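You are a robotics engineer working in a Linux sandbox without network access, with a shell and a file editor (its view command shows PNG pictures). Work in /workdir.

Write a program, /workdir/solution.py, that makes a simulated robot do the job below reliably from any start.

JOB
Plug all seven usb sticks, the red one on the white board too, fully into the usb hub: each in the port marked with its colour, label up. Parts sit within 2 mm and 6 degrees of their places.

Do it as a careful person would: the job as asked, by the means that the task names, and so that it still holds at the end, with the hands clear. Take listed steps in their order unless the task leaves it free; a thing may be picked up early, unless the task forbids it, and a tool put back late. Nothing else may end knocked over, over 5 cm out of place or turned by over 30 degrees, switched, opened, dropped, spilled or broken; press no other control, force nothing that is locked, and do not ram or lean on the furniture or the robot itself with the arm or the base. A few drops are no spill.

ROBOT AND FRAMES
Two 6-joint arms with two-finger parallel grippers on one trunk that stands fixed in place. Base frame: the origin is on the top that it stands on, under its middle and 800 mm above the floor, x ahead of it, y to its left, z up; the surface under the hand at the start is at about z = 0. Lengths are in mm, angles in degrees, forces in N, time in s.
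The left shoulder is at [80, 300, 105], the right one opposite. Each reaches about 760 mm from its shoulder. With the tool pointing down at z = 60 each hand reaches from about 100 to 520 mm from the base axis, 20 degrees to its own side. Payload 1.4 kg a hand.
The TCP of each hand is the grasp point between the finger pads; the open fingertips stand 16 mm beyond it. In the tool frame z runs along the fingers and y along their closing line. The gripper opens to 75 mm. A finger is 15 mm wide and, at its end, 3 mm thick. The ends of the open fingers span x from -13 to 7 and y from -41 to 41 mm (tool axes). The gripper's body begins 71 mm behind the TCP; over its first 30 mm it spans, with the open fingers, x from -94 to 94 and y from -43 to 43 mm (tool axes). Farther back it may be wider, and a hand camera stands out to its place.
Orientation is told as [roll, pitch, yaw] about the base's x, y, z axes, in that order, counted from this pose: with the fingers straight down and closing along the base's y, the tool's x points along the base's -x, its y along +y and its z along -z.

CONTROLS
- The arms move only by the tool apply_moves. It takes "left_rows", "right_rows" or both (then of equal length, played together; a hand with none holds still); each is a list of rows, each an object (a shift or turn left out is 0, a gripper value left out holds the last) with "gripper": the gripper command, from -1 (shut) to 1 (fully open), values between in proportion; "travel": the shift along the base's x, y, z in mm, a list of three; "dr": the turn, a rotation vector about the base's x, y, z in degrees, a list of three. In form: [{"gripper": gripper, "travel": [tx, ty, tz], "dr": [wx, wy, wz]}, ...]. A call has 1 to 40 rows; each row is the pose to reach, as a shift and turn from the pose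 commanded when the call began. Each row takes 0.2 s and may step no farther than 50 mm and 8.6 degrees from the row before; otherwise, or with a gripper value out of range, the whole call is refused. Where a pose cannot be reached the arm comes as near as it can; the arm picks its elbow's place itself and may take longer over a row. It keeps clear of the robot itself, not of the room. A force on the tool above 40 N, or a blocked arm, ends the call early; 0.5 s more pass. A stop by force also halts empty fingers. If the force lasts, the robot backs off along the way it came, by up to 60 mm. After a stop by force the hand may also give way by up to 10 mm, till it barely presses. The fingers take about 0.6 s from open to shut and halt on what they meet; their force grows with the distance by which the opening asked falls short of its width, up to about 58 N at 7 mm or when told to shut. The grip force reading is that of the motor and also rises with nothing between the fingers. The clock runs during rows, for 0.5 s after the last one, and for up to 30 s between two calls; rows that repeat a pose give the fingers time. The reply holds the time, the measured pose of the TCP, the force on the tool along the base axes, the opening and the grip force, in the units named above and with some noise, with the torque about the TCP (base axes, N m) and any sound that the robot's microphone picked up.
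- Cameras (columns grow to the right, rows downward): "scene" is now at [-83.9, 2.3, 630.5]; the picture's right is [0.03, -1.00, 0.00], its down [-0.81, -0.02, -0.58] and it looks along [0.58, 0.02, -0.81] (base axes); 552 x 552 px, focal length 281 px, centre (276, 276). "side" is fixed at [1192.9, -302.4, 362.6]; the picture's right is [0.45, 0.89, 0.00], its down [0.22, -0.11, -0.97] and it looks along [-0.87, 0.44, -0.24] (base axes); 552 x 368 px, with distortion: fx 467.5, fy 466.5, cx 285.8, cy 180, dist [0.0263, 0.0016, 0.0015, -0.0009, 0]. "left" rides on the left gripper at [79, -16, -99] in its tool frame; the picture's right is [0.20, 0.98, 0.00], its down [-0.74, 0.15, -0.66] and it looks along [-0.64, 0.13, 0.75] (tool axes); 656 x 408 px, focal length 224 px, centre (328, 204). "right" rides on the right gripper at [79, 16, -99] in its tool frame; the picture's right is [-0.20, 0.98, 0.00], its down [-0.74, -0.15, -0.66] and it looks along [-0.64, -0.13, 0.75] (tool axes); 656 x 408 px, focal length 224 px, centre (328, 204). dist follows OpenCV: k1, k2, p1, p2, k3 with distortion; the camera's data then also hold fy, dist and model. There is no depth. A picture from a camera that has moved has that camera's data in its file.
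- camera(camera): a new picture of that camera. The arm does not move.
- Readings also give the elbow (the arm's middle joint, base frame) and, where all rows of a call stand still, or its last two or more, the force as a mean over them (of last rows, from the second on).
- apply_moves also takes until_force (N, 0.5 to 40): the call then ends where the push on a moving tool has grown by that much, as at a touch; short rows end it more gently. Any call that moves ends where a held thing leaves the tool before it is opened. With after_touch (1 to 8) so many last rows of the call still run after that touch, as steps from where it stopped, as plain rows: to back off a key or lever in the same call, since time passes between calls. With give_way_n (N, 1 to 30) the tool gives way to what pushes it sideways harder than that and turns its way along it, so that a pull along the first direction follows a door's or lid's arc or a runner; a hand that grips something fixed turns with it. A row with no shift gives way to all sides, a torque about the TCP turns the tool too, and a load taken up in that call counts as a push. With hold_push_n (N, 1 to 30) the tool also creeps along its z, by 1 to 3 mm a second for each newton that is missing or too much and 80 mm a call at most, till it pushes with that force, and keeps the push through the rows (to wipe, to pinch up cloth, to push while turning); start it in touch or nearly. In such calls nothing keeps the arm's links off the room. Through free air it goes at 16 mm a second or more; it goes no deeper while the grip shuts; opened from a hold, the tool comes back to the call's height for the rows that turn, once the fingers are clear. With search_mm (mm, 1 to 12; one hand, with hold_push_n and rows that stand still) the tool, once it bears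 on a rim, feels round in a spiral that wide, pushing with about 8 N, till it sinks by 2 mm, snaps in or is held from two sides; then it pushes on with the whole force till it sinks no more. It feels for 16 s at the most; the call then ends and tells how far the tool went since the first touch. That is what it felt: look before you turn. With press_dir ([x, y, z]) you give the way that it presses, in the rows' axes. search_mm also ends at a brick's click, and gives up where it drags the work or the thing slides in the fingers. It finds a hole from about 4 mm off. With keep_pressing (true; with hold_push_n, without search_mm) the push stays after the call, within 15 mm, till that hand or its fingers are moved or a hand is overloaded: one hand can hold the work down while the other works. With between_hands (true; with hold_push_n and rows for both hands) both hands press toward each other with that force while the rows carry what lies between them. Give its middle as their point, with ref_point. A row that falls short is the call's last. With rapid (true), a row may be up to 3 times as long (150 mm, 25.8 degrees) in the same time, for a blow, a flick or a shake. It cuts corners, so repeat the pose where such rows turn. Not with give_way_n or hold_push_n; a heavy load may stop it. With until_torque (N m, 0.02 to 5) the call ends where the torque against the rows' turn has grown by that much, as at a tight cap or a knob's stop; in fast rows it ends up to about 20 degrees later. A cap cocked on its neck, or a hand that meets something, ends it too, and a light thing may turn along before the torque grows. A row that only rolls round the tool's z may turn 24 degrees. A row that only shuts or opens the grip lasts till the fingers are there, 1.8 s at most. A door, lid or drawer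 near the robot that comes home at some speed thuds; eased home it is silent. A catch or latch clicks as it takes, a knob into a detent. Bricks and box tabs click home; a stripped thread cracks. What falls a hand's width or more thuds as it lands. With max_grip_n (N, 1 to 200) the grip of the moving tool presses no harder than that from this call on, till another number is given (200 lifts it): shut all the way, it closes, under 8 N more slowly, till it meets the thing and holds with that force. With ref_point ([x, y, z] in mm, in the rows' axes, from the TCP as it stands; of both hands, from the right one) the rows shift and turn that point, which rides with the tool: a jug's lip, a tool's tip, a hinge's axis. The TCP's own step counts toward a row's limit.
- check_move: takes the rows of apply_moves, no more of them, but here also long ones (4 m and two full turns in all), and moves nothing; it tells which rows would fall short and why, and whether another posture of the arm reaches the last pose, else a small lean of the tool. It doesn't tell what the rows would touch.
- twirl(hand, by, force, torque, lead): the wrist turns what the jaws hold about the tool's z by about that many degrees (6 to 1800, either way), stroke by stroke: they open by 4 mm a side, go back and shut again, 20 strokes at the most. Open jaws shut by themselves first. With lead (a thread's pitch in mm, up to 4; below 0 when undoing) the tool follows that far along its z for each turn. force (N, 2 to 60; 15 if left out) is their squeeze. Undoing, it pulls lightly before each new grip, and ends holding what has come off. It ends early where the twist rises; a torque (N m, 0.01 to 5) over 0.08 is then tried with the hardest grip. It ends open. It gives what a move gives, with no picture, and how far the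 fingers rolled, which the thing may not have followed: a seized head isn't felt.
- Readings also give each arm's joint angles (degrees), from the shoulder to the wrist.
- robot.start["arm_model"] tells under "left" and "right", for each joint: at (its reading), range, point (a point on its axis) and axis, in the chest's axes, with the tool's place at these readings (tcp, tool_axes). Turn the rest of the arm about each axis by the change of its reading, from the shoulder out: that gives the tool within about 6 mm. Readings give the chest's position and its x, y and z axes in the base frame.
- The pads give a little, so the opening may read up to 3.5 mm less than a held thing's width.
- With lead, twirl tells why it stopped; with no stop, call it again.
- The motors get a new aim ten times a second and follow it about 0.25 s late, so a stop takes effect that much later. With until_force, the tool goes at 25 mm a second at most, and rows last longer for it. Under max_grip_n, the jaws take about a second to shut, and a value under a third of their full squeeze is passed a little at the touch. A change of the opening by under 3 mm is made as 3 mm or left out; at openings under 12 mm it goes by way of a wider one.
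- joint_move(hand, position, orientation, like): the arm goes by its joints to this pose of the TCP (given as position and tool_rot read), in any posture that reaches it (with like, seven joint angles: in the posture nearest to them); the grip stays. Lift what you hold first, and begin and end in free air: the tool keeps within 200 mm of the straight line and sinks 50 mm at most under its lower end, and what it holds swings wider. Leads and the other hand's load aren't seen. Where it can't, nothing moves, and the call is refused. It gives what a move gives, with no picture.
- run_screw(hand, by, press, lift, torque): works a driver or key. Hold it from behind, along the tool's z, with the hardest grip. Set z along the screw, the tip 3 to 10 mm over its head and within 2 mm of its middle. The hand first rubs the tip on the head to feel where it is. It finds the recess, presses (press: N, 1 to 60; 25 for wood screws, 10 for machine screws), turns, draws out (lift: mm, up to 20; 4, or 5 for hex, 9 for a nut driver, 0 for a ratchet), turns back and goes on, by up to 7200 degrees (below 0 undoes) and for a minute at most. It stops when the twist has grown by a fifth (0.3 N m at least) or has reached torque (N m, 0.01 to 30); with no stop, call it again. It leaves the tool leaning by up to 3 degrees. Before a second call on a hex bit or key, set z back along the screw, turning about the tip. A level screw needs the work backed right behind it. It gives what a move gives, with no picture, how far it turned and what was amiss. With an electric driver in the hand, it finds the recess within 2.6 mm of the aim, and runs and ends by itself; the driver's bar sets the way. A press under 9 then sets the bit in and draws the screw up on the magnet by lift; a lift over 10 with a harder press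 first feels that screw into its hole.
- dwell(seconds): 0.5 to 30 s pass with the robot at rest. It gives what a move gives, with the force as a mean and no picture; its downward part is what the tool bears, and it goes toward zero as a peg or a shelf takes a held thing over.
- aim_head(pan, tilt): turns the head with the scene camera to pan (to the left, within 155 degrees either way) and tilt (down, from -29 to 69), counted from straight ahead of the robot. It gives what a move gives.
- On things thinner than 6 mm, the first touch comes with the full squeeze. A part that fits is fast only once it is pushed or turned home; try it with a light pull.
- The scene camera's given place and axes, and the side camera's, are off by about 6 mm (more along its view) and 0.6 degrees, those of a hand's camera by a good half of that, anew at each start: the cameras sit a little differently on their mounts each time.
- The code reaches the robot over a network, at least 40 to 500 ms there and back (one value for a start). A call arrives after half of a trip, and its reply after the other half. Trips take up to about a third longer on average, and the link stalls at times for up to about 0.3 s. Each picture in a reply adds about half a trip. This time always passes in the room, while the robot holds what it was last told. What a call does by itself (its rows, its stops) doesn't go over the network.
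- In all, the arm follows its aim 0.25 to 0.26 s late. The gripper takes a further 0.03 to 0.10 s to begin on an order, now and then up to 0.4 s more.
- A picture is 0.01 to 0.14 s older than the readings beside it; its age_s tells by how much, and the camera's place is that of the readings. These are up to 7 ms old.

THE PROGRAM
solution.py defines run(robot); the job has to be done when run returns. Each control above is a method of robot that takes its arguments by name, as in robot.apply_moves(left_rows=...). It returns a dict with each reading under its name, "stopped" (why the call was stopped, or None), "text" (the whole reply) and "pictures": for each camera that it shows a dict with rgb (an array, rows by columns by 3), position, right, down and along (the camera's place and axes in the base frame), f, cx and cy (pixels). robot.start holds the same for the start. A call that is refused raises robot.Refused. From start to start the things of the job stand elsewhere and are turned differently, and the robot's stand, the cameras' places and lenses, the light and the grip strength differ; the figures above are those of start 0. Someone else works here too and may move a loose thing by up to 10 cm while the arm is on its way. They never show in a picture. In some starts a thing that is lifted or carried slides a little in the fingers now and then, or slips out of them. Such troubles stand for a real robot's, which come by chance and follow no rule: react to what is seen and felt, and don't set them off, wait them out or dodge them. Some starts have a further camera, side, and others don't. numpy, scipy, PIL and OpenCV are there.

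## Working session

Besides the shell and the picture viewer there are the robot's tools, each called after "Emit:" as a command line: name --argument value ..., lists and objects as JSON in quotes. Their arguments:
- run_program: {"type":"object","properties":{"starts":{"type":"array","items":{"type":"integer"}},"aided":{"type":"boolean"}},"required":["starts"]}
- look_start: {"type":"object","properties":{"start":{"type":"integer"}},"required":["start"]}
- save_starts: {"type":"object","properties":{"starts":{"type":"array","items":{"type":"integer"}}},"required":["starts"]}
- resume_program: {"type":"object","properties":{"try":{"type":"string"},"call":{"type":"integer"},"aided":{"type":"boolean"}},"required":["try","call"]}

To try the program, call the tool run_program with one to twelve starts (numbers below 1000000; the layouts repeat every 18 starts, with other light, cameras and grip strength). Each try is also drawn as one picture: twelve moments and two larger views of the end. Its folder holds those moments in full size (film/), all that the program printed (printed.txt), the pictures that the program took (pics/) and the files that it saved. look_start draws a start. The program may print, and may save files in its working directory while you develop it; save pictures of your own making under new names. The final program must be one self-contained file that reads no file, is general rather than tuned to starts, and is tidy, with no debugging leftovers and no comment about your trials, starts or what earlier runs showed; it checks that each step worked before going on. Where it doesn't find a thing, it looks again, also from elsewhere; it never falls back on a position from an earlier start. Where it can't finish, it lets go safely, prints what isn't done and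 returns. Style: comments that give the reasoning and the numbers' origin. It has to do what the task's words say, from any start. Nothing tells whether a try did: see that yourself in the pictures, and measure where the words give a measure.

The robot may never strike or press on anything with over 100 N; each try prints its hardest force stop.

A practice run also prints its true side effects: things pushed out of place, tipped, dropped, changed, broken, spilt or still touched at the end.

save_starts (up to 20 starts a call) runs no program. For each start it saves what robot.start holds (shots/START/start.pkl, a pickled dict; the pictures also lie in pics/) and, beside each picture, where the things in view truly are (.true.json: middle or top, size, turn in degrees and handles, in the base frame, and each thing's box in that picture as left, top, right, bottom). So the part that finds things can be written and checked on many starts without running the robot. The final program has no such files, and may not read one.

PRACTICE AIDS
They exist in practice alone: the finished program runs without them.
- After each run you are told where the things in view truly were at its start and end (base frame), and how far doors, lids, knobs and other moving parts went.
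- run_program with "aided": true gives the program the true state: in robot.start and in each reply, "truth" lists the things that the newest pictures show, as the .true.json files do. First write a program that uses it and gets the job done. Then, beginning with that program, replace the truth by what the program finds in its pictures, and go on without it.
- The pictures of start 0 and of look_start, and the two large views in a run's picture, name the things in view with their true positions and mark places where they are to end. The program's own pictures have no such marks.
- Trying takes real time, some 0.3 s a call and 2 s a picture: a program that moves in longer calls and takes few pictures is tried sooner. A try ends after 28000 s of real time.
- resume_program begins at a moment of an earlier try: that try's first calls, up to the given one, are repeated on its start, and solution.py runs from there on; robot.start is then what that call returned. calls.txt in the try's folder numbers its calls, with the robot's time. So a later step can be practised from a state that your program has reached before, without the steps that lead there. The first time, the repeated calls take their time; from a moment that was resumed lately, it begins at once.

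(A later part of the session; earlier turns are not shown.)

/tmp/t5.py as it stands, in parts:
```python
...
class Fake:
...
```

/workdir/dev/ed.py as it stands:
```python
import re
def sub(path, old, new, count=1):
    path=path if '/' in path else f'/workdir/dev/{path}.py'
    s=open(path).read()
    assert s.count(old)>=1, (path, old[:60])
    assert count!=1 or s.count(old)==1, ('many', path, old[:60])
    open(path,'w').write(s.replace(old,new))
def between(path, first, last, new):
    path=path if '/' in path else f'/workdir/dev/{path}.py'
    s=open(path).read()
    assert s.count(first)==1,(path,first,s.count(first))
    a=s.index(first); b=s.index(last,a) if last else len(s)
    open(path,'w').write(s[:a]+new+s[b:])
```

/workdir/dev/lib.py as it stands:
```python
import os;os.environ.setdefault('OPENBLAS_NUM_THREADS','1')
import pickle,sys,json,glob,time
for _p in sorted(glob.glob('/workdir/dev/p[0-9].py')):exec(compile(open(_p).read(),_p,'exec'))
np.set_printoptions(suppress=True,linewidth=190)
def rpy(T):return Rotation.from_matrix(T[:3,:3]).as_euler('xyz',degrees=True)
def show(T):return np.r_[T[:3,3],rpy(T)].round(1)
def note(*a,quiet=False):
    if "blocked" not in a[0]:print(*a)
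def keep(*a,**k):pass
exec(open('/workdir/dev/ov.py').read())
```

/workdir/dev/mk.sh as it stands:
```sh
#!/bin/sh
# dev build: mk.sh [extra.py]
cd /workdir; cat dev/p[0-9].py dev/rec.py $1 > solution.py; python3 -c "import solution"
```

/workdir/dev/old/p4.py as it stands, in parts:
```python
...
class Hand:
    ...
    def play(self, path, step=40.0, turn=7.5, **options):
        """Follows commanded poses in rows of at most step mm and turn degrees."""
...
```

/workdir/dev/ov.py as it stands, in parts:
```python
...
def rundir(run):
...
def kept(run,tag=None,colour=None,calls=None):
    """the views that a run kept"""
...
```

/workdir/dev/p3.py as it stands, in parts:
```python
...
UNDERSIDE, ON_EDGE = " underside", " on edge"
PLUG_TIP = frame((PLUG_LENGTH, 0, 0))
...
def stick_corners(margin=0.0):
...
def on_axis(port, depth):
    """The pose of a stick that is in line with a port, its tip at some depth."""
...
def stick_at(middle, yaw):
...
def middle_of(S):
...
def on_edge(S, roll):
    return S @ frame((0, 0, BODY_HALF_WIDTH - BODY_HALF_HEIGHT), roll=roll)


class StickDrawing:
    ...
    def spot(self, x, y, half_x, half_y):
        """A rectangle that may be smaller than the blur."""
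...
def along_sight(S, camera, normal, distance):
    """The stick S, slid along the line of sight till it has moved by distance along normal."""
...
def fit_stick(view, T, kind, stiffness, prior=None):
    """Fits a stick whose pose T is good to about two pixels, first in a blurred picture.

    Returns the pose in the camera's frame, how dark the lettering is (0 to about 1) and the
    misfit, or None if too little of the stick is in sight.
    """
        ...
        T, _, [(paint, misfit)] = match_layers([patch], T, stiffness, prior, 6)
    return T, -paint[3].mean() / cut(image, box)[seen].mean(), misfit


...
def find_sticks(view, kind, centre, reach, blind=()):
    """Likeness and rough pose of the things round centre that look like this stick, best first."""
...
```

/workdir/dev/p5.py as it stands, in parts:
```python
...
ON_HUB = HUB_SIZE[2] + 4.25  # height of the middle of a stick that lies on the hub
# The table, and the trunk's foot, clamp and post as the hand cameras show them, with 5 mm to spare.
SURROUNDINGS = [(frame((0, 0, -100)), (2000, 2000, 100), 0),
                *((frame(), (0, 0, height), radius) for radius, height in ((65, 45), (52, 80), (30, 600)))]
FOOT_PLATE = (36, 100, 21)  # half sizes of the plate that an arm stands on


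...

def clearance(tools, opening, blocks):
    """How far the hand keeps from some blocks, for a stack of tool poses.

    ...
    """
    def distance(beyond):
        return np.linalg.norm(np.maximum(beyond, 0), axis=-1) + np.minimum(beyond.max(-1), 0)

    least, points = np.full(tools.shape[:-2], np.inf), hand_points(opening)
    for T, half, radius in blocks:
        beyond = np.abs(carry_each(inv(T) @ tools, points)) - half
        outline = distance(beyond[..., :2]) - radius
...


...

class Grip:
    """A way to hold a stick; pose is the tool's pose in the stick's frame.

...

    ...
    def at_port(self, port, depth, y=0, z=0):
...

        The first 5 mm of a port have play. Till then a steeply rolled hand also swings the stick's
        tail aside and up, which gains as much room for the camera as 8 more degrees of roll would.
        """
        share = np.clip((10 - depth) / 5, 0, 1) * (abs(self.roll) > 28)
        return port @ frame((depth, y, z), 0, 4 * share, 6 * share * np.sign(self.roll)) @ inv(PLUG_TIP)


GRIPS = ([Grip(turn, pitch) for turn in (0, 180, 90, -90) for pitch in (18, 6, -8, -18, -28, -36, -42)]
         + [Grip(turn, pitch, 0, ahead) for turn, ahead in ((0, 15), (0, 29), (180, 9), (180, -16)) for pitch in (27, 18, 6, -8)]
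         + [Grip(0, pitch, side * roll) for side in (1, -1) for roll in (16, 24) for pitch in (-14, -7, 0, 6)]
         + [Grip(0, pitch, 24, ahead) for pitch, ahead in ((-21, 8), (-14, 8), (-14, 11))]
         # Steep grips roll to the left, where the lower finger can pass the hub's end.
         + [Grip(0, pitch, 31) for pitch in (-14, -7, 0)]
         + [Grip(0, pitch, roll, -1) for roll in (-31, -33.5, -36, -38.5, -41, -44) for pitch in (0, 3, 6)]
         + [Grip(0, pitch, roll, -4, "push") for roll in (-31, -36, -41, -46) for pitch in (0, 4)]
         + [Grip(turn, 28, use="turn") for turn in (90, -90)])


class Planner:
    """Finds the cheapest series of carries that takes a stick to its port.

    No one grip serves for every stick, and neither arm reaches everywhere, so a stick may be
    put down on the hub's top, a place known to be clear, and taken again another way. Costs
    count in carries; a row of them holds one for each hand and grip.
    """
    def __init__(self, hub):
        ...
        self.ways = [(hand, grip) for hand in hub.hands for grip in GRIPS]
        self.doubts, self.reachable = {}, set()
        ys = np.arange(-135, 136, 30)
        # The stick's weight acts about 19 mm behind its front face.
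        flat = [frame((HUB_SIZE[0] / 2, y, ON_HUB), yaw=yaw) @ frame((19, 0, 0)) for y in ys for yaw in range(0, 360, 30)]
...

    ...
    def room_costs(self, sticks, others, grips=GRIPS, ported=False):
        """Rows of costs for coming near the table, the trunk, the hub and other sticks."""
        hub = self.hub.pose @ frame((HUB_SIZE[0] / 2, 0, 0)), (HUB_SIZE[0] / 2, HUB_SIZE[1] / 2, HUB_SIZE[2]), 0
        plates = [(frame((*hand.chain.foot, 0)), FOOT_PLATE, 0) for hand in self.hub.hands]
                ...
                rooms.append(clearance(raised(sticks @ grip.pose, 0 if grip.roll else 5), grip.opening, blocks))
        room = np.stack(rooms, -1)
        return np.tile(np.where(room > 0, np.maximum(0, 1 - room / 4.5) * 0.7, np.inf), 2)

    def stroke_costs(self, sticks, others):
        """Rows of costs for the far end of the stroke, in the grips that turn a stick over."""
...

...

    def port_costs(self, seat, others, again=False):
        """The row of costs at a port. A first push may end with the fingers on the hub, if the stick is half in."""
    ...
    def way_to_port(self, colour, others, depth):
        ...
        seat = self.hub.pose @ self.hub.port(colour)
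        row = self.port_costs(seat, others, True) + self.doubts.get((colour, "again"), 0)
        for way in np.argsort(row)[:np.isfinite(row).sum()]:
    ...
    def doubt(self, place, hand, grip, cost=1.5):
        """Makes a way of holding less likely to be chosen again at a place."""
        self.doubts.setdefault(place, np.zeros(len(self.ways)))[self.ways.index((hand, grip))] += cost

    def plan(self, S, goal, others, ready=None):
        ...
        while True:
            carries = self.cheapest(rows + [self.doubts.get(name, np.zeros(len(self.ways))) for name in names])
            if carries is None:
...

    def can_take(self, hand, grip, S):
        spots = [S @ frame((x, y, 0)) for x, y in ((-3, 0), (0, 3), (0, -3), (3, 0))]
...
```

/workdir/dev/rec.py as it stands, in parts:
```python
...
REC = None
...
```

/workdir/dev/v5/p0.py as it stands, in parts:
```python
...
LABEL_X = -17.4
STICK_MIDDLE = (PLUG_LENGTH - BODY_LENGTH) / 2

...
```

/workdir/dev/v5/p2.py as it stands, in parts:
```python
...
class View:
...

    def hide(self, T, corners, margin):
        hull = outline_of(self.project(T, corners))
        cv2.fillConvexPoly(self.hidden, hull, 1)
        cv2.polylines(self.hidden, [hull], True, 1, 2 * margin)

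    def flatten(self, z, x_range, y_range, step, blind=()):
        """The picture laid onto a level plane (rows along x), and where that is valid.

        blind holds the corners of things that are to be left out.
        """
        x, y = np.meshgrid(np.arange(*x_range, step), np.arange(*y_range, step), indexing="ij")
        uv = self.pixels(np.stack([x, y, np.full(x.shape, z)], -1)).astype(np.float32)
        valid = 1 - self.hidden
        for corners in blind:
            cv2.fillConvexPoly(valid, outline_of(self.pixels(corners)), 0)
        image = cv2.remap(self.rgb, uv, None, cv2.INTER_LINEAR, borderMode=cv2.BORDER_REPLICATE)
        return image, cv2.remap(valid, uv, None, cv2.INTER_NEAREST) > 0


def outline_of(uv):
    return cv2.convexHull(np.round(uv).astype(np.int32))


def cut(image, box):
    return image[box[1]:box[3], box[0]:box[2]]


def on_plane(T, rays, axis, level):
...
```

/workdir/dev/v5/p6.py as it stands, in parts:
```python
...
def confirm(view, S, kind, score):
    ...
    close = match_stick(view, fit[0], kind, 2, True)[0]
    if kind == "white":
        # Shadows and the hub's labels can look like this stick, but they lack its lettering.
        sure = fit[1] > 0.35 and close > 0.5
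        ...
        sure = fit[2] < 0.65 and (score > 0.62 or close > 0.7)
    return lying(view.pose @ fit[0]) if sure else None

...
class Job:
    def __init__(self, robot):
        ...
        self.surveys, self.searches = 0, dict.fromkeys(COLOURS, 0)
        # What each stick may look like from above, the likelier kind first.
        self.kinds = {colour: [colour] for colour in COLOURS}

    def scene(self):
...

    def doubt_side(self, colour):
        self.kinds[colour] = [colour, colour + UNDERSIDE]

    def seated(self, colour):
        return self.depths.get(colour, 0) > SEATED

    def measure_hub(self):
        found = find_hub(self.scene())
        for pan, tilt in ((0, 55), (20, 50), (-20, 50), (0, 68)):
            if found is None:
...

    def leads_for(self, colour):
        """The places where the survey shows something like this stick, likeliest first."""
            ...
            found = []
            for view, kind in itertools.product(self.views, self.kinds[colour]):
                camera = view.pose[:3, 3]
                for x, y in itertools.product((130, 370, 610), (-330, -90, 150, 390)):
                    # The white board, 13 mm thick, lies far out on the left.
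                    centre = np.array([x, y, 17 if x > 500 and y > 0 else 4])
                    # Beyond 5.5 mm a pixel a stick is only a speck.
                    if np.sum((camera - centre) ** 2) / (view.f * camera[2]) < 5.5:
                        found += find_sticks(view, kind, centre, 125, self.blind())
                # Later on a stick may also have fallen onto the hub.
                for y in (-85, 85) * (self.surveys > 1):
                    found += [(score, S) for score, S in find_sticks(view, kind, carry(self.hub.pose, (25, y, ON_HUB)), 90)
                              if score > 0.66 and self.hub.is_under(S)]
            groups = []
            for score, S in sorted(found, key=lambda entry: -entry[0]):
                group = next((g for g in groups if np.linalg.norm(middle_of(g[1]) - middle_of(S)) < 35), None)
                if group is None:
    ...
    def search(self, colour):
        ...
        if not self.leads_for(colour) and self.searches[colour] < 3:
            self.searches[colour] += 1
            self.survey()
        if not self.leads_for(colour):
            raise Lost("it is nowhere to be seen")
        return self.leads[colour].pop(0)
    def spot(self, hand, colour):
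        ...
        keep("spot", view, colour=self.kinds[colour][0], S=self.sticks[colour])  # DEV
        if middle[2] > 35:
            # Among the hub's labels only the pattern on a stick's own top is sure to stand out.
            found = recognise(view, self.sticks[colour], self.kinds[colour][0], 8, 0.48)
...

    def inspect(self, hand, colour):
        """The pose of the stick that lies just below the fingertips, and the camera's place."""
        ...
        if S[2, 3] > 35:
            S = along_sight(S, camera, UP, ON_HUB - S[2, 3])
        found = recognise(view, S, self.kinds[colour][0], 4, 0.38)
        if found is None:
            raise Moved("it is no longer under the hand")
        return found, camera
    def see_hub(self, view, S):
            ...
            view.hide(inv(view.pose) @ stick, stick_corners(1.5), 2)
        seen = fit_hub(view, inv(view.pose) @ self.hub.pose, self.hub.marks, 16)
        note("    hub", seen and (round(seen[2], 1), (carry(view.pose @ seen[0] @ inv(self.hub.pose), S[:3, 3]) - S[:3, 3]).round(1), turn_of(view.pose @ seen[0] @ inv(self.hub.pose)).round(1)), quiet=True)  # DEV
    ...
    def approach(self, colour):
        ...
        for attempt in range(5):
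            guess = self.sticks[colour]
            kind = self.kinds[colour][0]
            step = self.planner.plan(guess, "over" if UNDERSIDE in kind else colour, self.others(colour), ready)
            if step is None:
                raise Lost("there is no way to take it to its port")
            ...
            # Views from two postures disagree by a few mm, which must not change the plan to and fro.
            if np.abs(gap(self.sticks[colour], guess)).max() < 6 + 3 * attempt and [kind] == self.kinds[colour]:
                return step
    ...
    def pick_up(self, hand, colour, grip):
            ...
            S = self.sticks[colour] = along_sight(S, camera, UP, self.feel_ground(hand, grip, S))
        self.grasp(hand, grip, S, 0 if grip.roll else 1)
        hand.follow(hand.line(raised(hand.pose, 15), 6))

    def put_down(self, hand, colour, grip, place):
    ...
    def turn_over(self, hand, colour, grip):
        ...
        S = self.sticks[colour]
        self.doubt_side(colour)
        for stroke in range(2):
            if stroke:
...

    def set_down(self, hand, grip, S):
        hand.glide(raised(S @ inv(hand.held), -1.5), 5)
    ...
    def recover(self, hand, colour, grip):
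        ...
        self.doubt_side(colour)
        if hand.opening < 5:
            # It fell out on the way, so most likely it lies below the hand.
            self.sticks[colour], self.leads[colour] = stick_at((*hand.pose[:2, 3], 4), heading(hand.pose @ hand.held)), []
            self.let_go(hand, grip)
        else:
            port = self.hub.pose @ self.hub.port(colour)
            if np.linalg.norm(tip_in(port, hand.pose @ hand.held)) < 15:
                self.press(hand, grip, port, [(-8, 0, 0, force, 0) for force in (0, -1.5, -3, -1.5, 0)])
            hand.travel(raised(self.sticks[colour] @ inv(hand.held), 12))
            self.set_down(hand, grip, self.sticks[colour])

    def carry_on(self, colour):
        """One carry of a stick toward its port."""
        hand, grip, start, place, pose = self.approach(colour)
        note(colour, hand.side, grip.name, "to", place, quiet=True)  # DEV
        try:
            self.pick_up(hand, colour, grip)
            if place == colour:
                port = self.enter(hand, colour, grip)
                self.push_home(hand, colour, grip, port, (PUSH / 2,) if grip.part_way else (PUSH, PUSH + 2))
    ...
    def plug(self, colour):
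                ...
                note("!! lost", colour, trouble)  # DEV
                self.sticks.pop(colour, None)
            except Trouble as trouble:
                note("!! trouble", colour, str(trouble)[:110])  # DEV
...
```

View /tmp/m.png

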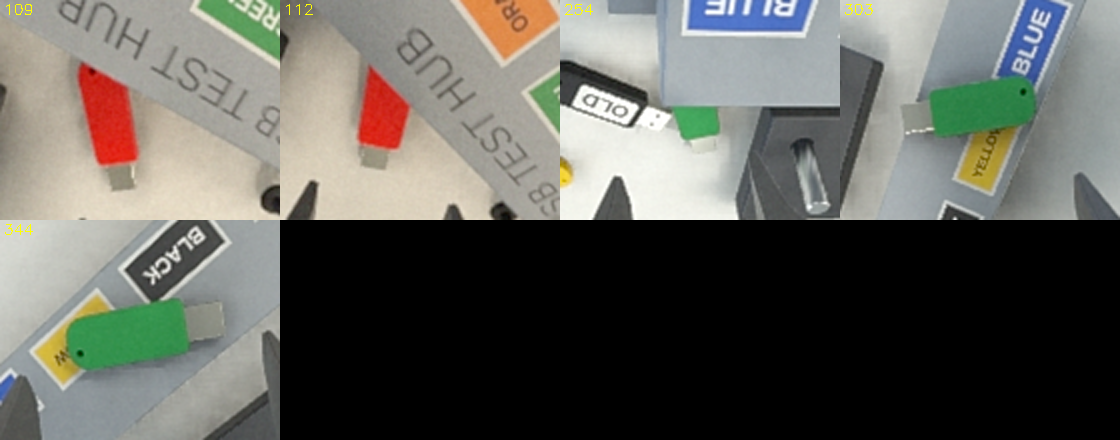

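```bash
cd /workdir
cat > /tmp/t48.py <<'E'
exec(open('/workdir/dev/lib.py').read())
import collections
R=collections.defaultdict(list)
hubs={}
for s in sys.argv[1:]:
    run=f'029_start{s}';last=None
    N=open(rundir(run)+'/notes.txt').read();x=re.findall(r'cal right.*\] \[(.*)\]',N)[-1].split();hub=frame((float(x[0]),float(x[1]),0),yaw=float(x[2]))
    corners=carry(hub,[(x,y*320,z) for x in (0,51) for y in (-.5,.5) for z in (0,46)])
    Vs=[V for V in kept(run,tag=('spot',))][::2][:5]
    for V in Vs:
        sticks=[np.array(t['centre']) for t in V.truth or [] if t['name']=='usb stick']
        for c in ('white','black','red','blue'):
            for kind in (c+UNDERSIDE,c+ON_EDGE,c+UNDERSIDE+ON_EDGE):
                for level in (4,ON_HUB):
                    for sc,S in find_sticks(V,kind,(*middle_of(V.S)[:2],level),125,[corners] if level<10 else ()):
                        h=carry(inv(hub),middle_of(S))
                        if level>10 and not(-5<h[0]<56 and abs(h[1])<165):continue
                        if sc>.52:
                            near=min(np.linalg.norm(middle_of(S)[:2]-t[:2]) for t in sticks)<30
                            fit=fit_stick(V,inv(V.pose)@S,kind,within((8,8,4,1,1,6)))
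                            R[kind].append('%.2f/%.2f%s%s'%(sc,fit[2] if fit else 9,'h'*(level>10),'*'*int(near)))
for k in R:print(k,*sorted(R[k],reverse=True)[:9])
E
python3 /tmp/t48.py 181 173 > /tmp/a.txt & python3 /tmp/t48.py 168 176 > /tmp/b.txt; wait; cat /tmp/a.txt /tmp/b.txt
```

```text
red underside 0.66/0.51* 0.60/0.63h* 0.53/0.83*
red on edge 0.53/0.67
red underside on edge 0.59/0.69*
white underside 0.70/0.60 0.70/0.45h 0.69/0.49 0.68/0.72 0.67/0.53 0.65/0.66* 0.64/0.63 0.55/0.49 0.54/0.52
white on edge 0.65/0.46 0.64/0.62 0.61/0.35 0.60/0.42 0.59/0.60 0.57/0.67 0.57/0.42 0.56/0.68 0.55/0.72
white underside on edge 0.72/0.49 0.70/0.45 0.67/0.61 0.65/0.35 0.64/0.60 0.63/0.67 0.63/0.63 0.62/0.66 0.60/0.68
black underside on edge 0.54/0.67
black underside 0.70/0.35 0.62/0.49 0.61/0.64* 0.56/9.00 0.54/0.73* 0.53/0.76*
black on edge 0.64/0.55 0.62/0.45* 0.52/0.54*
blue underside 0.62/0.68* 0.60/0.74* 0.56/0.73*
blue on edge 0.54/0.55
white on edge 0.65/0.43 0.65/0.39 0.63/0.73* 0.62/0.61 0.62/0.45h 0.61/0.33 0.60/9.00 0.60/0.71* 0.58/0.44
white underside on edge 0.83/9.00h 0.72/0.61 0.71/0.39 0.69/0.73* 0.67/0.32 0.66/0.51h 0.65/0.71* 0.63/9.00 0.63/0.44
blue underside 0.55/0.73* 0.53/0.75*
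white underside 0.74/0.47 0.72/0.53 0.72/0.48 0.69/9.00 0.69/0.63* 0.67/0.59 0.62/0.72 0.57/0.77* 0.55/0.68
black underside 0.60/0.62 0.55/0.52 0.54/0.53 0.53/0.55
black on edge 0.63/0.42* 0.56/0.59
black underside on edge 0.63/0.55
red underside 0.67/0.51*
```

```bash
cd /workdir; cat > /tmp/e2.py <<'E'
exec(open('/workdir/dev/ed.py').read())
# ---- p3
sub('p3','''    Returns the pose in the camera's frame, how dark the lettering is (0 to about 1) and the
    misfit, or None if too little of the stick is in sight.''','''    Returns the pose in the camera's frame, how dark the lettering is (0 to about 1; on the underside,
    the lanyard's hole) and the misfit, or None if too little of the stick is in sight.''')
sub('p3','-paint[3].mean() /','-paint[4 if UNDERSIDE in kind else 3].mean() /')
# ---- p5
sub('p5','''# The table, and the trunk's foot, clamp and post as the hand cameras show them, with 5 mm to spare.
SURROUNDINGS = [(frame((0, 0, -100)), (2000, 2000, 100), 0),
                *((frame(), (0, 0, height), radius) for radius, height in ((65, 45), (52, 80), (30, 600)))]
FOOT_PLATE = (36, 100, 21)  # half sizes of the plate that an arm stands on
''','''# Things in the way are blocks: a frame, three half sizes and a radius by which the outline is widened.
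TABLE = frame((0, 0, -100)), (2000, 2000, 100), 0
# The trunk's foot, clamp and post as the hand cameras show them, with 5 mm to spare.
TRUNK = [(frame(), (0, 0, height), radius) for radius, height in ((65, 45), (52, 80), (30, 600))]
# The plates that the arms stand on.
PLATES = [(frame((60, y, 0)), (36, 100, 21), 0) for y in (300, -300)]
STICK_AXIS = np.array([(x, 0, 0) for x in (-BODY_LENGTH, STICK_MIDDLE, PLUG_LENGTH)])
''')
between('p5','def clearance(','    def distance(beyond)','''def clearance(poses, points, blocks):
    """How far the points of a body keep from some blocks, for a stack of its poses."""
''')
sub('p5','''    least, points = np.full(tools.shape[:-2], np.inf), hand_points(opening)
''','''    least = np.full(poses.shape[:-2], np.inf)
''')
sub('p5','carry_each(inv(T) @ tools, points)','carry_each(inv(T) @ poses, points)')
between('p5','''        The first 5 mm of a port have play.''','GRIPS = (','''        The first 5 mm of a port have play. Till then a steeply rolled hand also swings the stick's
        tail aside and up, which gains as much room for the camera as 8 more degrees of roll would.
        Where the tail would come down on an arm's foot, it is swung the more the farther out it is.
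        """
        tight = self.roll != 0 and clearance(on_axis(port, -8), STICK_AXIS, PLATES) < 10
        share = np.clip((10 - depth) / 5, 0, 1) * (tight or abs(self.roll) > 28)
        swing = 6 * share + 2 * max(0, -depth) * tight
        return port @ frame((depth, y, z), 0, 4 * share, swing * np.sign(self.roll)) @ inv(PLUG_TIP)


class Poke:
    """The shut fingertips set on a stick's top at x, to drag it. In the planning it stands for a grip."""

    opening = release = roll = 0

    def __init__(self, x, turn, roll, pitch):
        self.pose = frame(yaw=turn) @ tool_frame((0, 0, 0), roll, pitch)
        self.pose[:2, 3] = (x, 0) - carry(self.pose, TIP - (pitch / 10, 0, 0))[:2]
        self.pose[2, 3] = BODY_HALF_HEIGHT - carry(self.pose, fingers(BLADE, 0))[..., 2].min()
        self.cost = (abs(roll) + abs(pitch + 8)) / 80 + abs(x + 20) / 40
        self.name = ("poke", x, turn, roll, pitch)  # DEV


''')
sub('p5','''         + [Grip(turn, 28, use="turn") for turn in (90, -90)])
''','''         + [Grip(turn, 28, use="turn") for turn in (90, -90)])
POKES = [Poke(x, turn, *lean) for x in (-36, -20, -4) for turn in range(0, 360, 30)
         for lean in ((0, -8), (0, 18), (0, -35), (25, 0), (-25, 0), (45, 0), (-45, 0))]
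''')
sub('p5','''        self.doubts, self.reachable = {}, set()
''','''        self.doubts, self.reachable = {}, set()
        self.hub_block = hub.pose @ frame((HUB_SIZE[0] / 2, 0, 0)), (HUB_SIZE[0] / 2, HUB_SIZE[1] / 2, HUB_SIZE[2]), 0
''')
between('p5','''        hub = self.hub.pose @ frame((HUB_SIZE[0] / 2, 0, 0))''','''        room = np.stack(rooms, -1)''','''        blocks, rooms = [TABLE, *TRUNK, *PLATES, self.hub_block, *map(stick_block, others)], []
        for grip in grips:
            # Level fingertips are meant to touch what the stick lies on, so they count as lifted a little.
            tools = raised(sticks @ grip.pose, 0 if ported or grip.roll else 5)
            openings = (20, grip.release) if ported else (grip.opening,)
            rooms.append(clearance(tools, np.vstack([hand_points(opening) for opening in openings]), blocks))
''')
between('p5','''    def stroke_costs(''','''    def port_costs(''','''    def sight_costs(self, S, grips=GRIPS):
        """The row of costs for the hub hiding a stick from the camera of a hand that comes down to it."""
        cameras = np.array([(back(S @ grip.pose, 50) @ hand.mount)[:3, 3] for hand in self.hub.hands for grip in grips])
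        T, half, _ = self.hub_block
        lines = carry(inv(T), np.linspace(carry(S, STICK_AXIS)[:, None], cameras, 25))
        return 1.5 * (np.abs(lines) < half).all(-1).any(0).mean(0)

    def stroke_costs(self, sticks, others):
        """Rows of costs for the far end of the stroke, in the grips that turn a stick over."""
        rows = np.zeros((len(sticks), len(self.ways)))
        # Fingers that shut across the hub's top would grip the hub instead of the stick.
        across = (sticks[:, 2, 3] > 35) & (np.abs(sticks[:, :3, 0] @ self.hub.pose[:3, 0]) > 0.6)
        for k, grip in enumerate(GRIPS):
            if grip.use == "turn":
                ends = sticks @ grip.stroke
                rows[:, k::len(GRIPS)] = self.reach_costs(ends, [grip]) + self.room_costs(ends, others, [grip])
                rows[across, k::len(GRIPS)] = np.inf
        return rows

    def source(self, S, others):
        """The name of the place where a stick lies, and its row of costs."""
        for k, place in enumerate(self.places):
            if np.linalg.norm(middle_of(place) - middle_of(S)) < 6 and abs(wrap(heading(place) - heading(S))) < 8:
                return k, self.costs[k]
        level = above_table(S)
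        row = (self.reach_costs(S[None]) + self.room_costs(level[None], others))[0] + self.sight_costs(level)
        # Wide open fingers may meet something unknown; rolled ones would meet what the stick lies on.
        return place_name(S), row + [np.inf if grip.roll else 2.0 * grip.endwise for _, grip in self.ways]

''')
sub('p5','''class Grip:
''','''def above_table(S):
    """Far from the hub an arm's heights can be 10 mm off, but no stick lies below the table."""
    return raised(S, max(0, BODY_HALF_HEIGHT - S[2, 3]))


def place_name(S):
    return tuple(np.round(np.r_[middle_of(S)[:2], heading(S)] / 15))


class Grip:
''')
sub('p5','''self.doubts.get((colour, "again"), 0)''','''self.doubt_costs((colour, "again"), self.ways)''')
sub('p5','''        self.doubts.setdefault(place, np.zeros(len(self.ways)))[self.ways.index((hand, grip))] += cost
''','''        self.doubts[place, hand, grip] = self.doubts.get((place, hand, grip), 0) + cost

    def doubt_costs(self, place, ways):
        return np.array([self.doubts.get((place, *way), 0) for way in ways])
''')
sub('p5','''[self.doubts.get(name, np.zeros(len(self.ways))) for name in names]''','''[self.doubt_costs(name, self.ways) for name in names]''')
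sub('p5','''    def can_take(self''','''    def plan_drag(self, S, others, ready, label_side=None):
        """A drag under the fingertips, told like a carry but with its shift for the pose, or None.

        A flat stick is dragged 60 mm toward open ground. One that stands on its edge is pulled
        over, if there is room then away from its label_side, so that the label comes up.
        """
        standing, level, start = label_side is not None, above_table(S), place_name(S)
        shifts = np.array([(S @ frame(yaw=yaw))[:3, 0] for yaw in range(0, 360, 30)]) * (25 if standing else 60)
        strokes = np.array([[frame(share * shift) @ level for share in (0, 0.5, 1)] for shift in shifts])
        # No grip gets within some 85 mm of an arm's axis, and pins stand behind the hub.
        shunned = [*((frame((*hand.chain.foot, 0)), (0, 0, 100), 85) for hand in self.hub.hands),
                   (self.hub.pose @ frame((150, 0, 0)), (40, HUB_SIZE[1] / 2, 20), 0)]
        room = np.minimum(60, clearance(strokes, STICK_AXIS, [*TRUNK, *PLATES, self.hub_block, *shunned,
                                                             *map(stick_block, others)]))
        useful = np.abs(shifts @ S[:3, 1]) > 20 if standing else room[:, 2] > room[:, 0] + 10
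        useful &= room.min(1) > min(room[0, 0], 12) - 2
        if not useful.any():
            return None
        shifts, strokes = shifts[useful], raised(strokes[useful], EDGE_RISE * standing)
        worth = 1.5 * (shifts @ label_side > 0) if standing else -room[useful, 2] / 20
        poses, ways = strokes.reshape(-1, 4, 4), [(hand, poke) for hand in self.hub.hands for poke in POKES]
        rows = (self.reach_costs(poses, POKES) + self.room_costs(poses, others, POKES)).reshape(len(shifts), 3, -1).max(1)
        rows += (worth[:, None] + self.sight_costs(level, POKES) + self.doubt_costs(start, ways)
                 - [0.4 * (way == ready) for way in ways])
        for way in np.argsort(rows.min(0))[:min(40, np.isfinite(rows.min(0)).sum())]:
            k = rows[:, way].argmin()
            if self.in_reach(*ways[way], strokes[k][::-1]):
                note("  drag", ways[way][0].side, ways[way][1].name, shifts[k].round(), room[useful][k].round(), quiet=True)  # DEV
                return (*ways[way], start, "aside", shifts[k])
            note("   blocked", "drag", ways[way][0].side, ways[way][1].name, quiet=True)  # DEV
            self.doubt(start, *ways[way], np.inf)
        return None

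    def can_take(self''')
sub('p0','''STICK_MIDDLE = ''','''EDGE_RISE = 2 * (BODY_HALF_WIDTH - BODY_HALF_HEIGHT)  # how much taller a stick is on its edge
STICK_MIDDLE = ''')
sub('p3','frame((0, 0, BODY_HALF_WIDTH - BODY_HALF_HEIGHT), roll=roll)','frame((0, 0, EDGE_RISE / 2), roll=roll)')
# ---- p6
between('p6','''    if kind == "white":
        # Shadows''','''    return lying(view.pose @ fit[0]) if sure''','''    if kind.startswith("white"):
        # Shadows and the hub's labels can look like this stick, but they lack its dark marks.
        sure = fit[1] > 0.35 and close > 0.5
    elif kind in COLOURS:
        sure = fit[2] < 0.65 and (score > 0.62 or close > 0.7)
    else:
        sure = fit[2] < 0.85 and max(score, close) > 0.62
''')
sub('p6','''        # What each stick may look like from above, the likelier kind first.
        self.kinds = {colour: [colour] for colour in COLOURS}
''','''        # What each stick may look like, the likeliest kind first, and where the label of one on its edge faces.
        self.kinds, self.label_sides = {colour: [colour] for colour in COLOURS}, {}
''')
sub('p6','''    def doubt_side(self, colour):
        self.kinds[colour] = [colour, colour + UNDERSIDE]
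''','''    def doubt_side(self, colour):
        """After a fall or a push, a stick may lie any way up."""
        self.kinds[colour] = [colour + face + stand for stand in ("", ON_EDGE) for face in ("", UNDERSIDE)]
        self.label_sides[colour] = np.zeros(3)

    def goal(self, colour):
        kind = self.kinds[colour][0]
        return "flat" if ON_EDGE in kind else "over" if UNDERSIDE in kind else colour
''')
between('p6','''            for view, kind in itertools.product(self.views, self.kinds[colour]):''','''            groups = []''','''            for view, kind in itertools.product(self.views, self.kinds[colour]):
                camera, likes = view.pose[:3, 3], []
                for x, y in itertools.product((130, 370, 610), (-330, -90, 150, 390)):
                    # The white board, 13 mm thick, lies far out on the left.
                    centre = np.array([x, y, 17 if x > 500 and y > 0 else 4])
                    # Beyond 5.5 mm a pixel a stick is only a speck.
                    if np.sum((camera - centre) ** 2) / (view.f * camera[2]) < 5.5:
                        likes += find_sticks(view, kind, centre, 125, self.blind())
                # Later on a stick may also have fallen onto the hub.
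                for y in (-85, 85) * (self.surveys > 1):
                    likes += [(score, S) for score, S in find_sticks(view, kind, carry(self.hub.pose, (25, y, ON_HUB)), 90)
                              if score > 0.66 and self.hub.is_under(S)]
                # Without its label the white stick is like many a patch of light.
                found += [(score - 0.2 * kind.startswith("white "), S) for score, S in likes]
''')
sub('p6','''            self.searches[colour] += 1
''','''            self.searches[colour] += 1
            if self.searches[colour] > 1:
                self.doubt_side(colour)
''')
between('p6','''        if middle[2] > 35:
            # Among''','''    def inspect(''','''        kinds = self.kinds[colour]
        if middle[2] > 35 and (kinds[0] == colour or len(kinds) == 1):
            # Among the hub's labels only the pattern on a stick's own top is sure to stand out.
            found = recognise(view, self.sticks[colour], kinds[0], 8, 0.48)
            if found is not None:
                del kinds[1:]
                return found
        low = self.past_hub(view)
        likes = [(score, S, kind) for kind in kinds
                 for score, S in (*find_sticks(low, kind, (*middle[:2], middle[2] if middle[2] < 35 else 4), 125, self.blind()),
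                                  *find_sticks(view, kind, (*middle[:2], ON_HUB), 125))
                 if score > 0.52 and (S[2, 3] < 35 or self.hub.is_under(S))]
        # A label is the surest sign. A stick on the table can be taken for one on the hub, so the level counts too.
        likes.sort(key=lambda like: (like[2] != colour, 0.15 * (abs(like[1][2, 3] - middle[2]) > 20) - like[0]))
        for score, S, kind in likes:
            found = confirm(low if S[2, 3] < 35 else view, S, kind, score)
            if found is not None:
                self.kinds[colour] = [kind] + [other for other in kinds if colour != kind != other]
                if ON_EDGE in kind:
                    # The farther to its side the camera is, the surer it tells the two faces apart.
                    aside = carry(inv(found), view.pose[:3, 3])[1] * found[:3, 1]
                    self.label_sides[colour] += -aside if UNDERSIDE in kind else aside
                return found
        raise Lost("it is not where it seemed to be")

    def past_hub(self, view):
        """A view for things on the table, which the hub may partly hide."""
        view = copy.deepcopy(view)
        view.hide(inv(view.pose), self.hub.corners, 1)
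        return view

''')
sub('p6','''            S = along_sight(S, camera, UP, ON_HUB - S[2, 3])
        found = recognise''','''            S = along_sight(S, camera, UP, ON_HUB - S[2, 3])
        else:
            view = self.past_hub(view)
        found = recognise''')
between('p6','''            guess = self.sticks[colour]
            kind = self.kinds[colour][0]
''','''            if step is None:''','''            guess, goal, others = self.sticks[colour], self.goal(colour), self.others(colour)
            if goal == "flat":
                step = self.planner.plan_drag(guess, others, ready, self.label_sides[colour])
            else:
                step = self.planner.plan(guess, goal, others, ready) or self.planner.plan_drag(guess, others, ready)
''')
sub('p6','and [kind] == self.kinds[colour]:','and goal == self.goal(colour) != "flat":')
sub('p6','''        self.grasp(hand, grip, S, 0 if grip.roll else 1)
''','''        self.grasp(hand, grip, S, 0 if grip.roll else 1)
        del self.kinds[colour][1:]
''')
sub('p6','''    def set_down(self''','''    def drag(self, hand, colour, poke, shift):
        """Pulls a stick along or over, under shut fingertips that press on its top with some 4 N."""
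        S = raised(self.sticks[colour], EDGE_RISE * (self.goal(colour) == "flat"))
        hand.settle(raised(S @ poke.pose, 14))
        top = raised(S @ poke.pose, self.feel_ground(hand, poke, S) - 4)
        hand.glide(top, 6)
        self.sticks[colour] = frame(shift) @ self.sticks[colour]
        self.doubt_side(colour)
        hand.creep(hand.line(frame(shift) @ top, 4))
        self.let_go(hand, poke)

    def set_down(self''')
between('p6','''        self.doubt_side(colour)
        if hand.opening < 5:''','''    def carry_on(''','''        if hand.opening < 5:
            # It fell out on the way, so most likely it lies below the hand.
            self.sticks[colour], self.leads[colour] = stick_at((*hand.pose[:2, 3], 4), heading(hand.pose @ hand.held)), []
            self.doubt_side(colour)
            self.let_go(hand, grip)
            with contextlib.suppress(Lost):
                self.sticks[colour] = self.spot(hand, colour)
            return
        port, place = self.hub.pose @ self.hub.port(colour), self.sticks[colour]
        if np.linalg.norm(tip_in(port, hand.pose @ hand.held)) < 15:
            self.press(hand, grip, port, [(-8, 0, 0, force, 0) for force in (0, -1.5, -3, -1.5, 0)])
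        hand.travel(raised(place @ inv(hand.held), 15))
        # The trouble may have shifted it in the fingers.
        with contextlib.suppress(Trouble):
            self.see_load(hand, colour, grip)
        self.doubt_side(colour)
        self.set_down(hand, grip, place)

''')
sub('p6','''        try:
            self.pick_up(hand, colour, grip)
''','''        try:
            if place == "aside":
                self.drag(hand, colour, grip, pose)
                return
            self.pick_up(hand, colour, grip)
''')
sub('p6','''                self.sticks.pop(colour, None)
''','''                if self.sticks.pop(colour, frame())[2, 3] > 35:
                    self.doubt_side(colour)
''')
E
python3 /tmp/e2.py; grep -n "SURROUND\|FOOT_PLATE" dev/p*.py; cat /tmp/t5.py | head -30; dev/mk.sh
```

```text
exec(open('/workdir/dev/lib.py').read())
class Fake:
    def __init__(s,st):s.start=st
    def check_move(s,**k):return {'text':'ok'}
def truth(s):
    seen={}
    for f in sorted(glob.glob(f'/workdir/shots/{s}/pics/*.true.json')):
        d=json.load(open(f));items=d if isinstance(d,list) else d.get('things',d)
        for t in items:
            if 'usb' in t['name']:seen[tuple(t['centre'])]=t
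    return list(seen.values())
def fake_reach(hand,grip,sticks,push=0):
    T=np.array(sticks)@grip.pose;c=(T@hand.mount)[:,:2,3]
    if push and hand.side=="left" and T[0,1,3]>200 and T[0,0,3]<107:return False
    return np.linalg.norm(c-hand.chain.foot,axis=1).min()>float(os.environ.get('R',77)) and np.linalg.norm(c,axis=1).min()>60
if __name__=='__main__':
  for s in map(int,sys.argv[1:]):
    st=pickle.load(open(f'/workdir/shots/{s}/start.pkl','rb'));rb=Fake(st);hands=[Hand(rb,x) for x in('left','right')]
    p=st['pictures']['scene'];hub=HubSurvey(hands,*find_hub(View(p,camera_pose(p))))
    t0=time.time();P=Planner(hub);P.in_reach=fake_reach;print(s,hub.place.round(),round(time.time()-t0,1),np.isfinite(P.costs).mean().round(2))
    others=[]
    for c,t in zip(COLOURS,truth(s)):
        if c in('red','white') or os.environ.get('ALL'):P.plan(tpose(t),c,others) or print('NONE',c)
        if c=='red':print('again',[(d,P.way_to_port(c,others,d)[1].name) for d in (7,10.5)])
        others.append(hub.pose@hub.port(c))
    print('stations',np.isfinite(P.costs+P.stroke_costs(P.places,others)+P.unless(lambda g:g.use=='turn')).sum())
    for t in truth(s)[2:4]:P.plan(tpose(t),'over',others[:6]) or print('NONE over')
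    print(time.time()-t0)
```

```bash
cd /workdir; grep -n "blind\|outline_of\|\.pixels(" dev/p*.py | cut -c1-170
```

```text
dev/p2.py:44:        hull = outline_of(self.project(T, corners))
dev/p2.py:48:    def flatten(self, z, x_range, y_range, step, blind=()):
dev/p2.py:51:        blind holds the corners of things that are to be left out.
dev/p2.py:54:        uv = self.pixels(np.stack([x, y, np.full(x.shape, z)], -1)).astype(np.float32)
dev/p2.py:56:        for corners in blind:
dev/p2.py:57:            cv2.fillConvexPoly(valid, outline_of(self.pixels(corners)), 0)
dev/p2.py:62:def outline_of(uv):
dev/p3.py:147:def spot_sticks(view, kind, centre, reach, blind):
dev/p3.py:156:    image, valid = view.flatten(centre[2] + BODY_HALF_HEIGHT, x_range, y_range, step, blind)
dev/p3.py:252:def find_sticks(view, kind, centre, reach, blind=()):
dev/p3.py:255:    for S in spot_sticks(view, kind, np.array(centre, float), reach, blind):
dev/p6.py:128:    def blind(self):
dev/p6.py:142:                        likes += find_sticks(view, kind, centre, 125, self.blind())
dev/p6.py:184:                 for score, S in (*find_sticks(low, kind, (*middle[:2], middle[2] if middle[2] < 35 else 4), 125, self.blind()),
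```

```bash
cd /workdir; cat > /tmp/e3.py <<'E'
exec(open('/workdir/dev/ed.py').read())
between('p2','    def hide(self','def cut(image','''    def hide(self, T, corners, margin):
        """Marks the pixels of a convex body, as far as it is in front of the camera."""
        corners = np.asarray(corners, float)
        points = np.linspace(corners[:, None], corners, 12).reshape(-1, 3)
        points = points[carry(T, points)[:, 2] > 5]
        if len(points):
            hull = cv2.convexHull(np.round(self.project(T, points)).astype(np.int32))
            cv2.fillConvexPoly(self.hidden, hull, 1)
            cv2.polylines(self.hidden, [hull], True, 1, 2 * margin)

    def without(self, bodies, margin):
        """The view with some bodies hidden, each given by its corners in the base frame."""
        view = copy.copy(self)
        view.hidden = self.hidden.copy()
        for corners in bodies:
            view.hide(inv(self.pose), corners, margin)
        return view

    def flatten(self, z, x_range, y_range, step):
        """The picture laid onto a level plane (rows along x), and where that is valid."""
        x, y = np.meshgrid(np.arange(*x_range, step), np.arange(*y_range, step), indexing="ij")
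        uv = self.pixels(np.stack([x, y, np.full(x.shape, z)], -1)).astype(np.float32)
        image = cv2.remap(self.rgb, uv, None, cv2.INTER_LINEAR, borderMode=cv2.BORDER_REPLICATE)
        return image, cv2.remap(1 - self.hidden, uv, None, cv2.INTER_NEAREST) > 0


''')
sub('p3','centre, reach, blind):','centre, reach):')
sub('p3','y_range, step, blind)','y_range, step)')
sub('p3','reach, blind=()):','reach):')
sub('p3','reach, blind):','reach):')
between('p6','    def blind(self):','    def leads_for(','''    def plugged_corners(self):
        return [carry(self.sticks[colour], stick_corners(1.5)) for colour in self.depths]

    def past_hub(self, view):
        """A view for things on the table, which the hub and the sticks in it may partly hide."""
        return view.without([self.hub.corners, *self.plugged_corners()], 1)

''')
between('p6','''    def past_hub(self, view):
        """A view for things on the table, which the hub may partly hide."""''','    def inspect(','')
sub('p6','camera, likes = view.pose[:3, 3], []','camera, low, likes = view.pose[:3, 3], self.past_hub(view), []')
sub('p6','find_sticks(view, kind, centre, 125, self.blind())','find_sticks(low, kind, centre, 125)')
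sub('p6',', 125, self.blind()),',', 125),')
between('p6','''        view = copy.deepcopy(view)
        for stick in''','        seen = fit_hub(','''        view = view.without([carry(S, stick_corners(1.5)), *self.plugged_corners()], 2)
''')
E
python3 /tmp/e3.py; dev/mk.sh; cat > /tmp/t49.py <<'E'
exec(open('/tmp/t5.py').read().split("if __name__")[0])
for s,cases in ((2,[((104,255,4),155,0),((150,318,4),0,0),((156,346,4),60,0),((291,48,4),100,0),((57,53,4),30,0),((228,139,ON_HUB),20,1)]),(13,[((148,86,4),-77,1)])):
    st=pickle.load(open(f'/workdir/shots/{s}/start.pkl','rb'));rb=Fake(st);hands=[Hand(rb,x) for x in('left','right')]
    p=st['pictures']['scene'];hub=HubSurvey(hands,*find_hub(View(p,camera_pose(p))))
    P=Planner(hub);P.in_reach=fake_reach
    for m,yaw,e in cases:
        S=stick_at(m,yaw);t0=time.time();print(m,yaw,'stand'*e)
        if not e:P.plan(S,'green',[]) or print(' no plan')
        P.plan_drag(S,[],None,S[:3,1] if e else None) or print(' no drag');print('  ',round(time.time()-t0,1))
E
python3 /tmp/t49.py
```

```text
(104, 255, 4) 155 
 no plan
  drag left ('poke', -20, 270, 0, -8) [ 34. -49.   0.] [-47. -18.  12.]
   2.5
(150, 318, 4) 0 
  plan [('left', (180, 18, 0, 9), [-126.0, 30.0]), ('left', (0, -8, 0), 'green')]
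  drag left ('poke', -20, 120, 0, -8) [30. 52.  0.] [-21.   3.  30.]
   1.8
(156, 346, 4) 60 
  plan [('left', (0, -18, 0), 'green')]
  drag left ('poke', -20, 60, 0, -8) [30. 52.  0.] [-0. 23. 49.]
   1.0
(291, 48, 4) 100 
  plan [('right', (0, -28, 0), [-126.0, 30.0]), ('left', (0, -8, 0), 'green')]
 no drag
   0.2
(57, 53, 4) 30 
  plan [('left', (180, -42, 0), [-144.0, -150.0]), ('left', (0, -8, 0), 'green')]
  drag left ('poke', -20, 300, -25, 0) [30. 52.  0.] [-15.  15.  45.]
   2.5
(228, 139, 50.25) 20 stand
  drag left ('poke', -20, 30, 0, -8) [ -4. -25.   0.] [4. 4. 4.]
   1.7
(148, 86, 4) -77 stand
  drag left ('poke', -36, 300, 25, 0) [-24.   7.   0.] [-4.  8. 20.]
   0.9
```

```bash
cd /workdir; sed -i 's/frame((150, 0, 0)), (40, HUB_SIZE/frame((130, 0, 0)), (40, HUB_SIZE/' dev/p5.py; cat > dev/e32.py <<'E'
# dev: puts sticks on edge / on their backs, or drops the red one near the foot, to practise the recovery
FORCE = {}; DROP = {'on': False}
_goal, _turn, _enter = Job.goal, Job.turn_over, Job.enter
Job.goal = lambda self, colour: 'over' if colour in FORCE else _goal(self, colour)
def turn_over(self, hand, colour, grip):
    if FORCE.pop(colour, 2) == 2: return _turn(self, hand, colour, grip)
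    S = self.sticks[colour]; self.doubt_side(colour); end = S @ grip.stroke
    hand.travel(raised(end @ inv(hand.held), 20)); hand.settle(raised(end @ inv(hand.held), 10)); self.set_down(hand, grip, raised(end, -1.5))
Job.turn_over = turn_over
def enter(self, hand, colour, grip):
    if not DROP['on']: return _enter(self, hand, colour, grip)
    DROP['on'] = False; rng = DROP['rng']
    port = self.hub.pose @ self.hub.port(colour)
    hand.travel(raised(grip.at_port(port, -7 - rng.uniform(0, 5), rng.uniform(-10, 10)), rng.uniform(5, 50)) @ inv(hand.held))
    with contextlib.suppress(Trouble): hand.follow(hand.aim, 28)
    with contextlib.suppress(Trouble): hand.follow(hand.aim, 0)
    raise Trouble('DROP')
Job.enter = enter
def _run(self):
    self.measure_hub(); self.survey()
    for colour in COLOURS:
        if self.leads_for(colour): self.sticks[colour] = self.leads[colour].pop(0)
    rng = DROP['rng'] = np.random.default_rng(int(abs(REC.start['left_position'][0] * 977 + REC.start['right_position'][2] * 131)))
    face, y = (self.hub.pose @ self.hub.port('red'))[:2, 3]
    if y > 295: DROP['on'] = True; todo = ['red']
    elif face < 185: todo = ['red', 'white']; FORCE['white'] = int(rng.integers(1, 3))
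    else:
        todo = ['white', 'green', 'black']; FORCE.update(zip(todo, map(int, rng.permutation([1, 1, 2]))))
    note('todo', todo, FORCE, quiet=True)
    for colour in todo: self.plug(colour)
Job.run = _run
E
dev/mk.sh dev/e32.py
```

```text
(no output)
```

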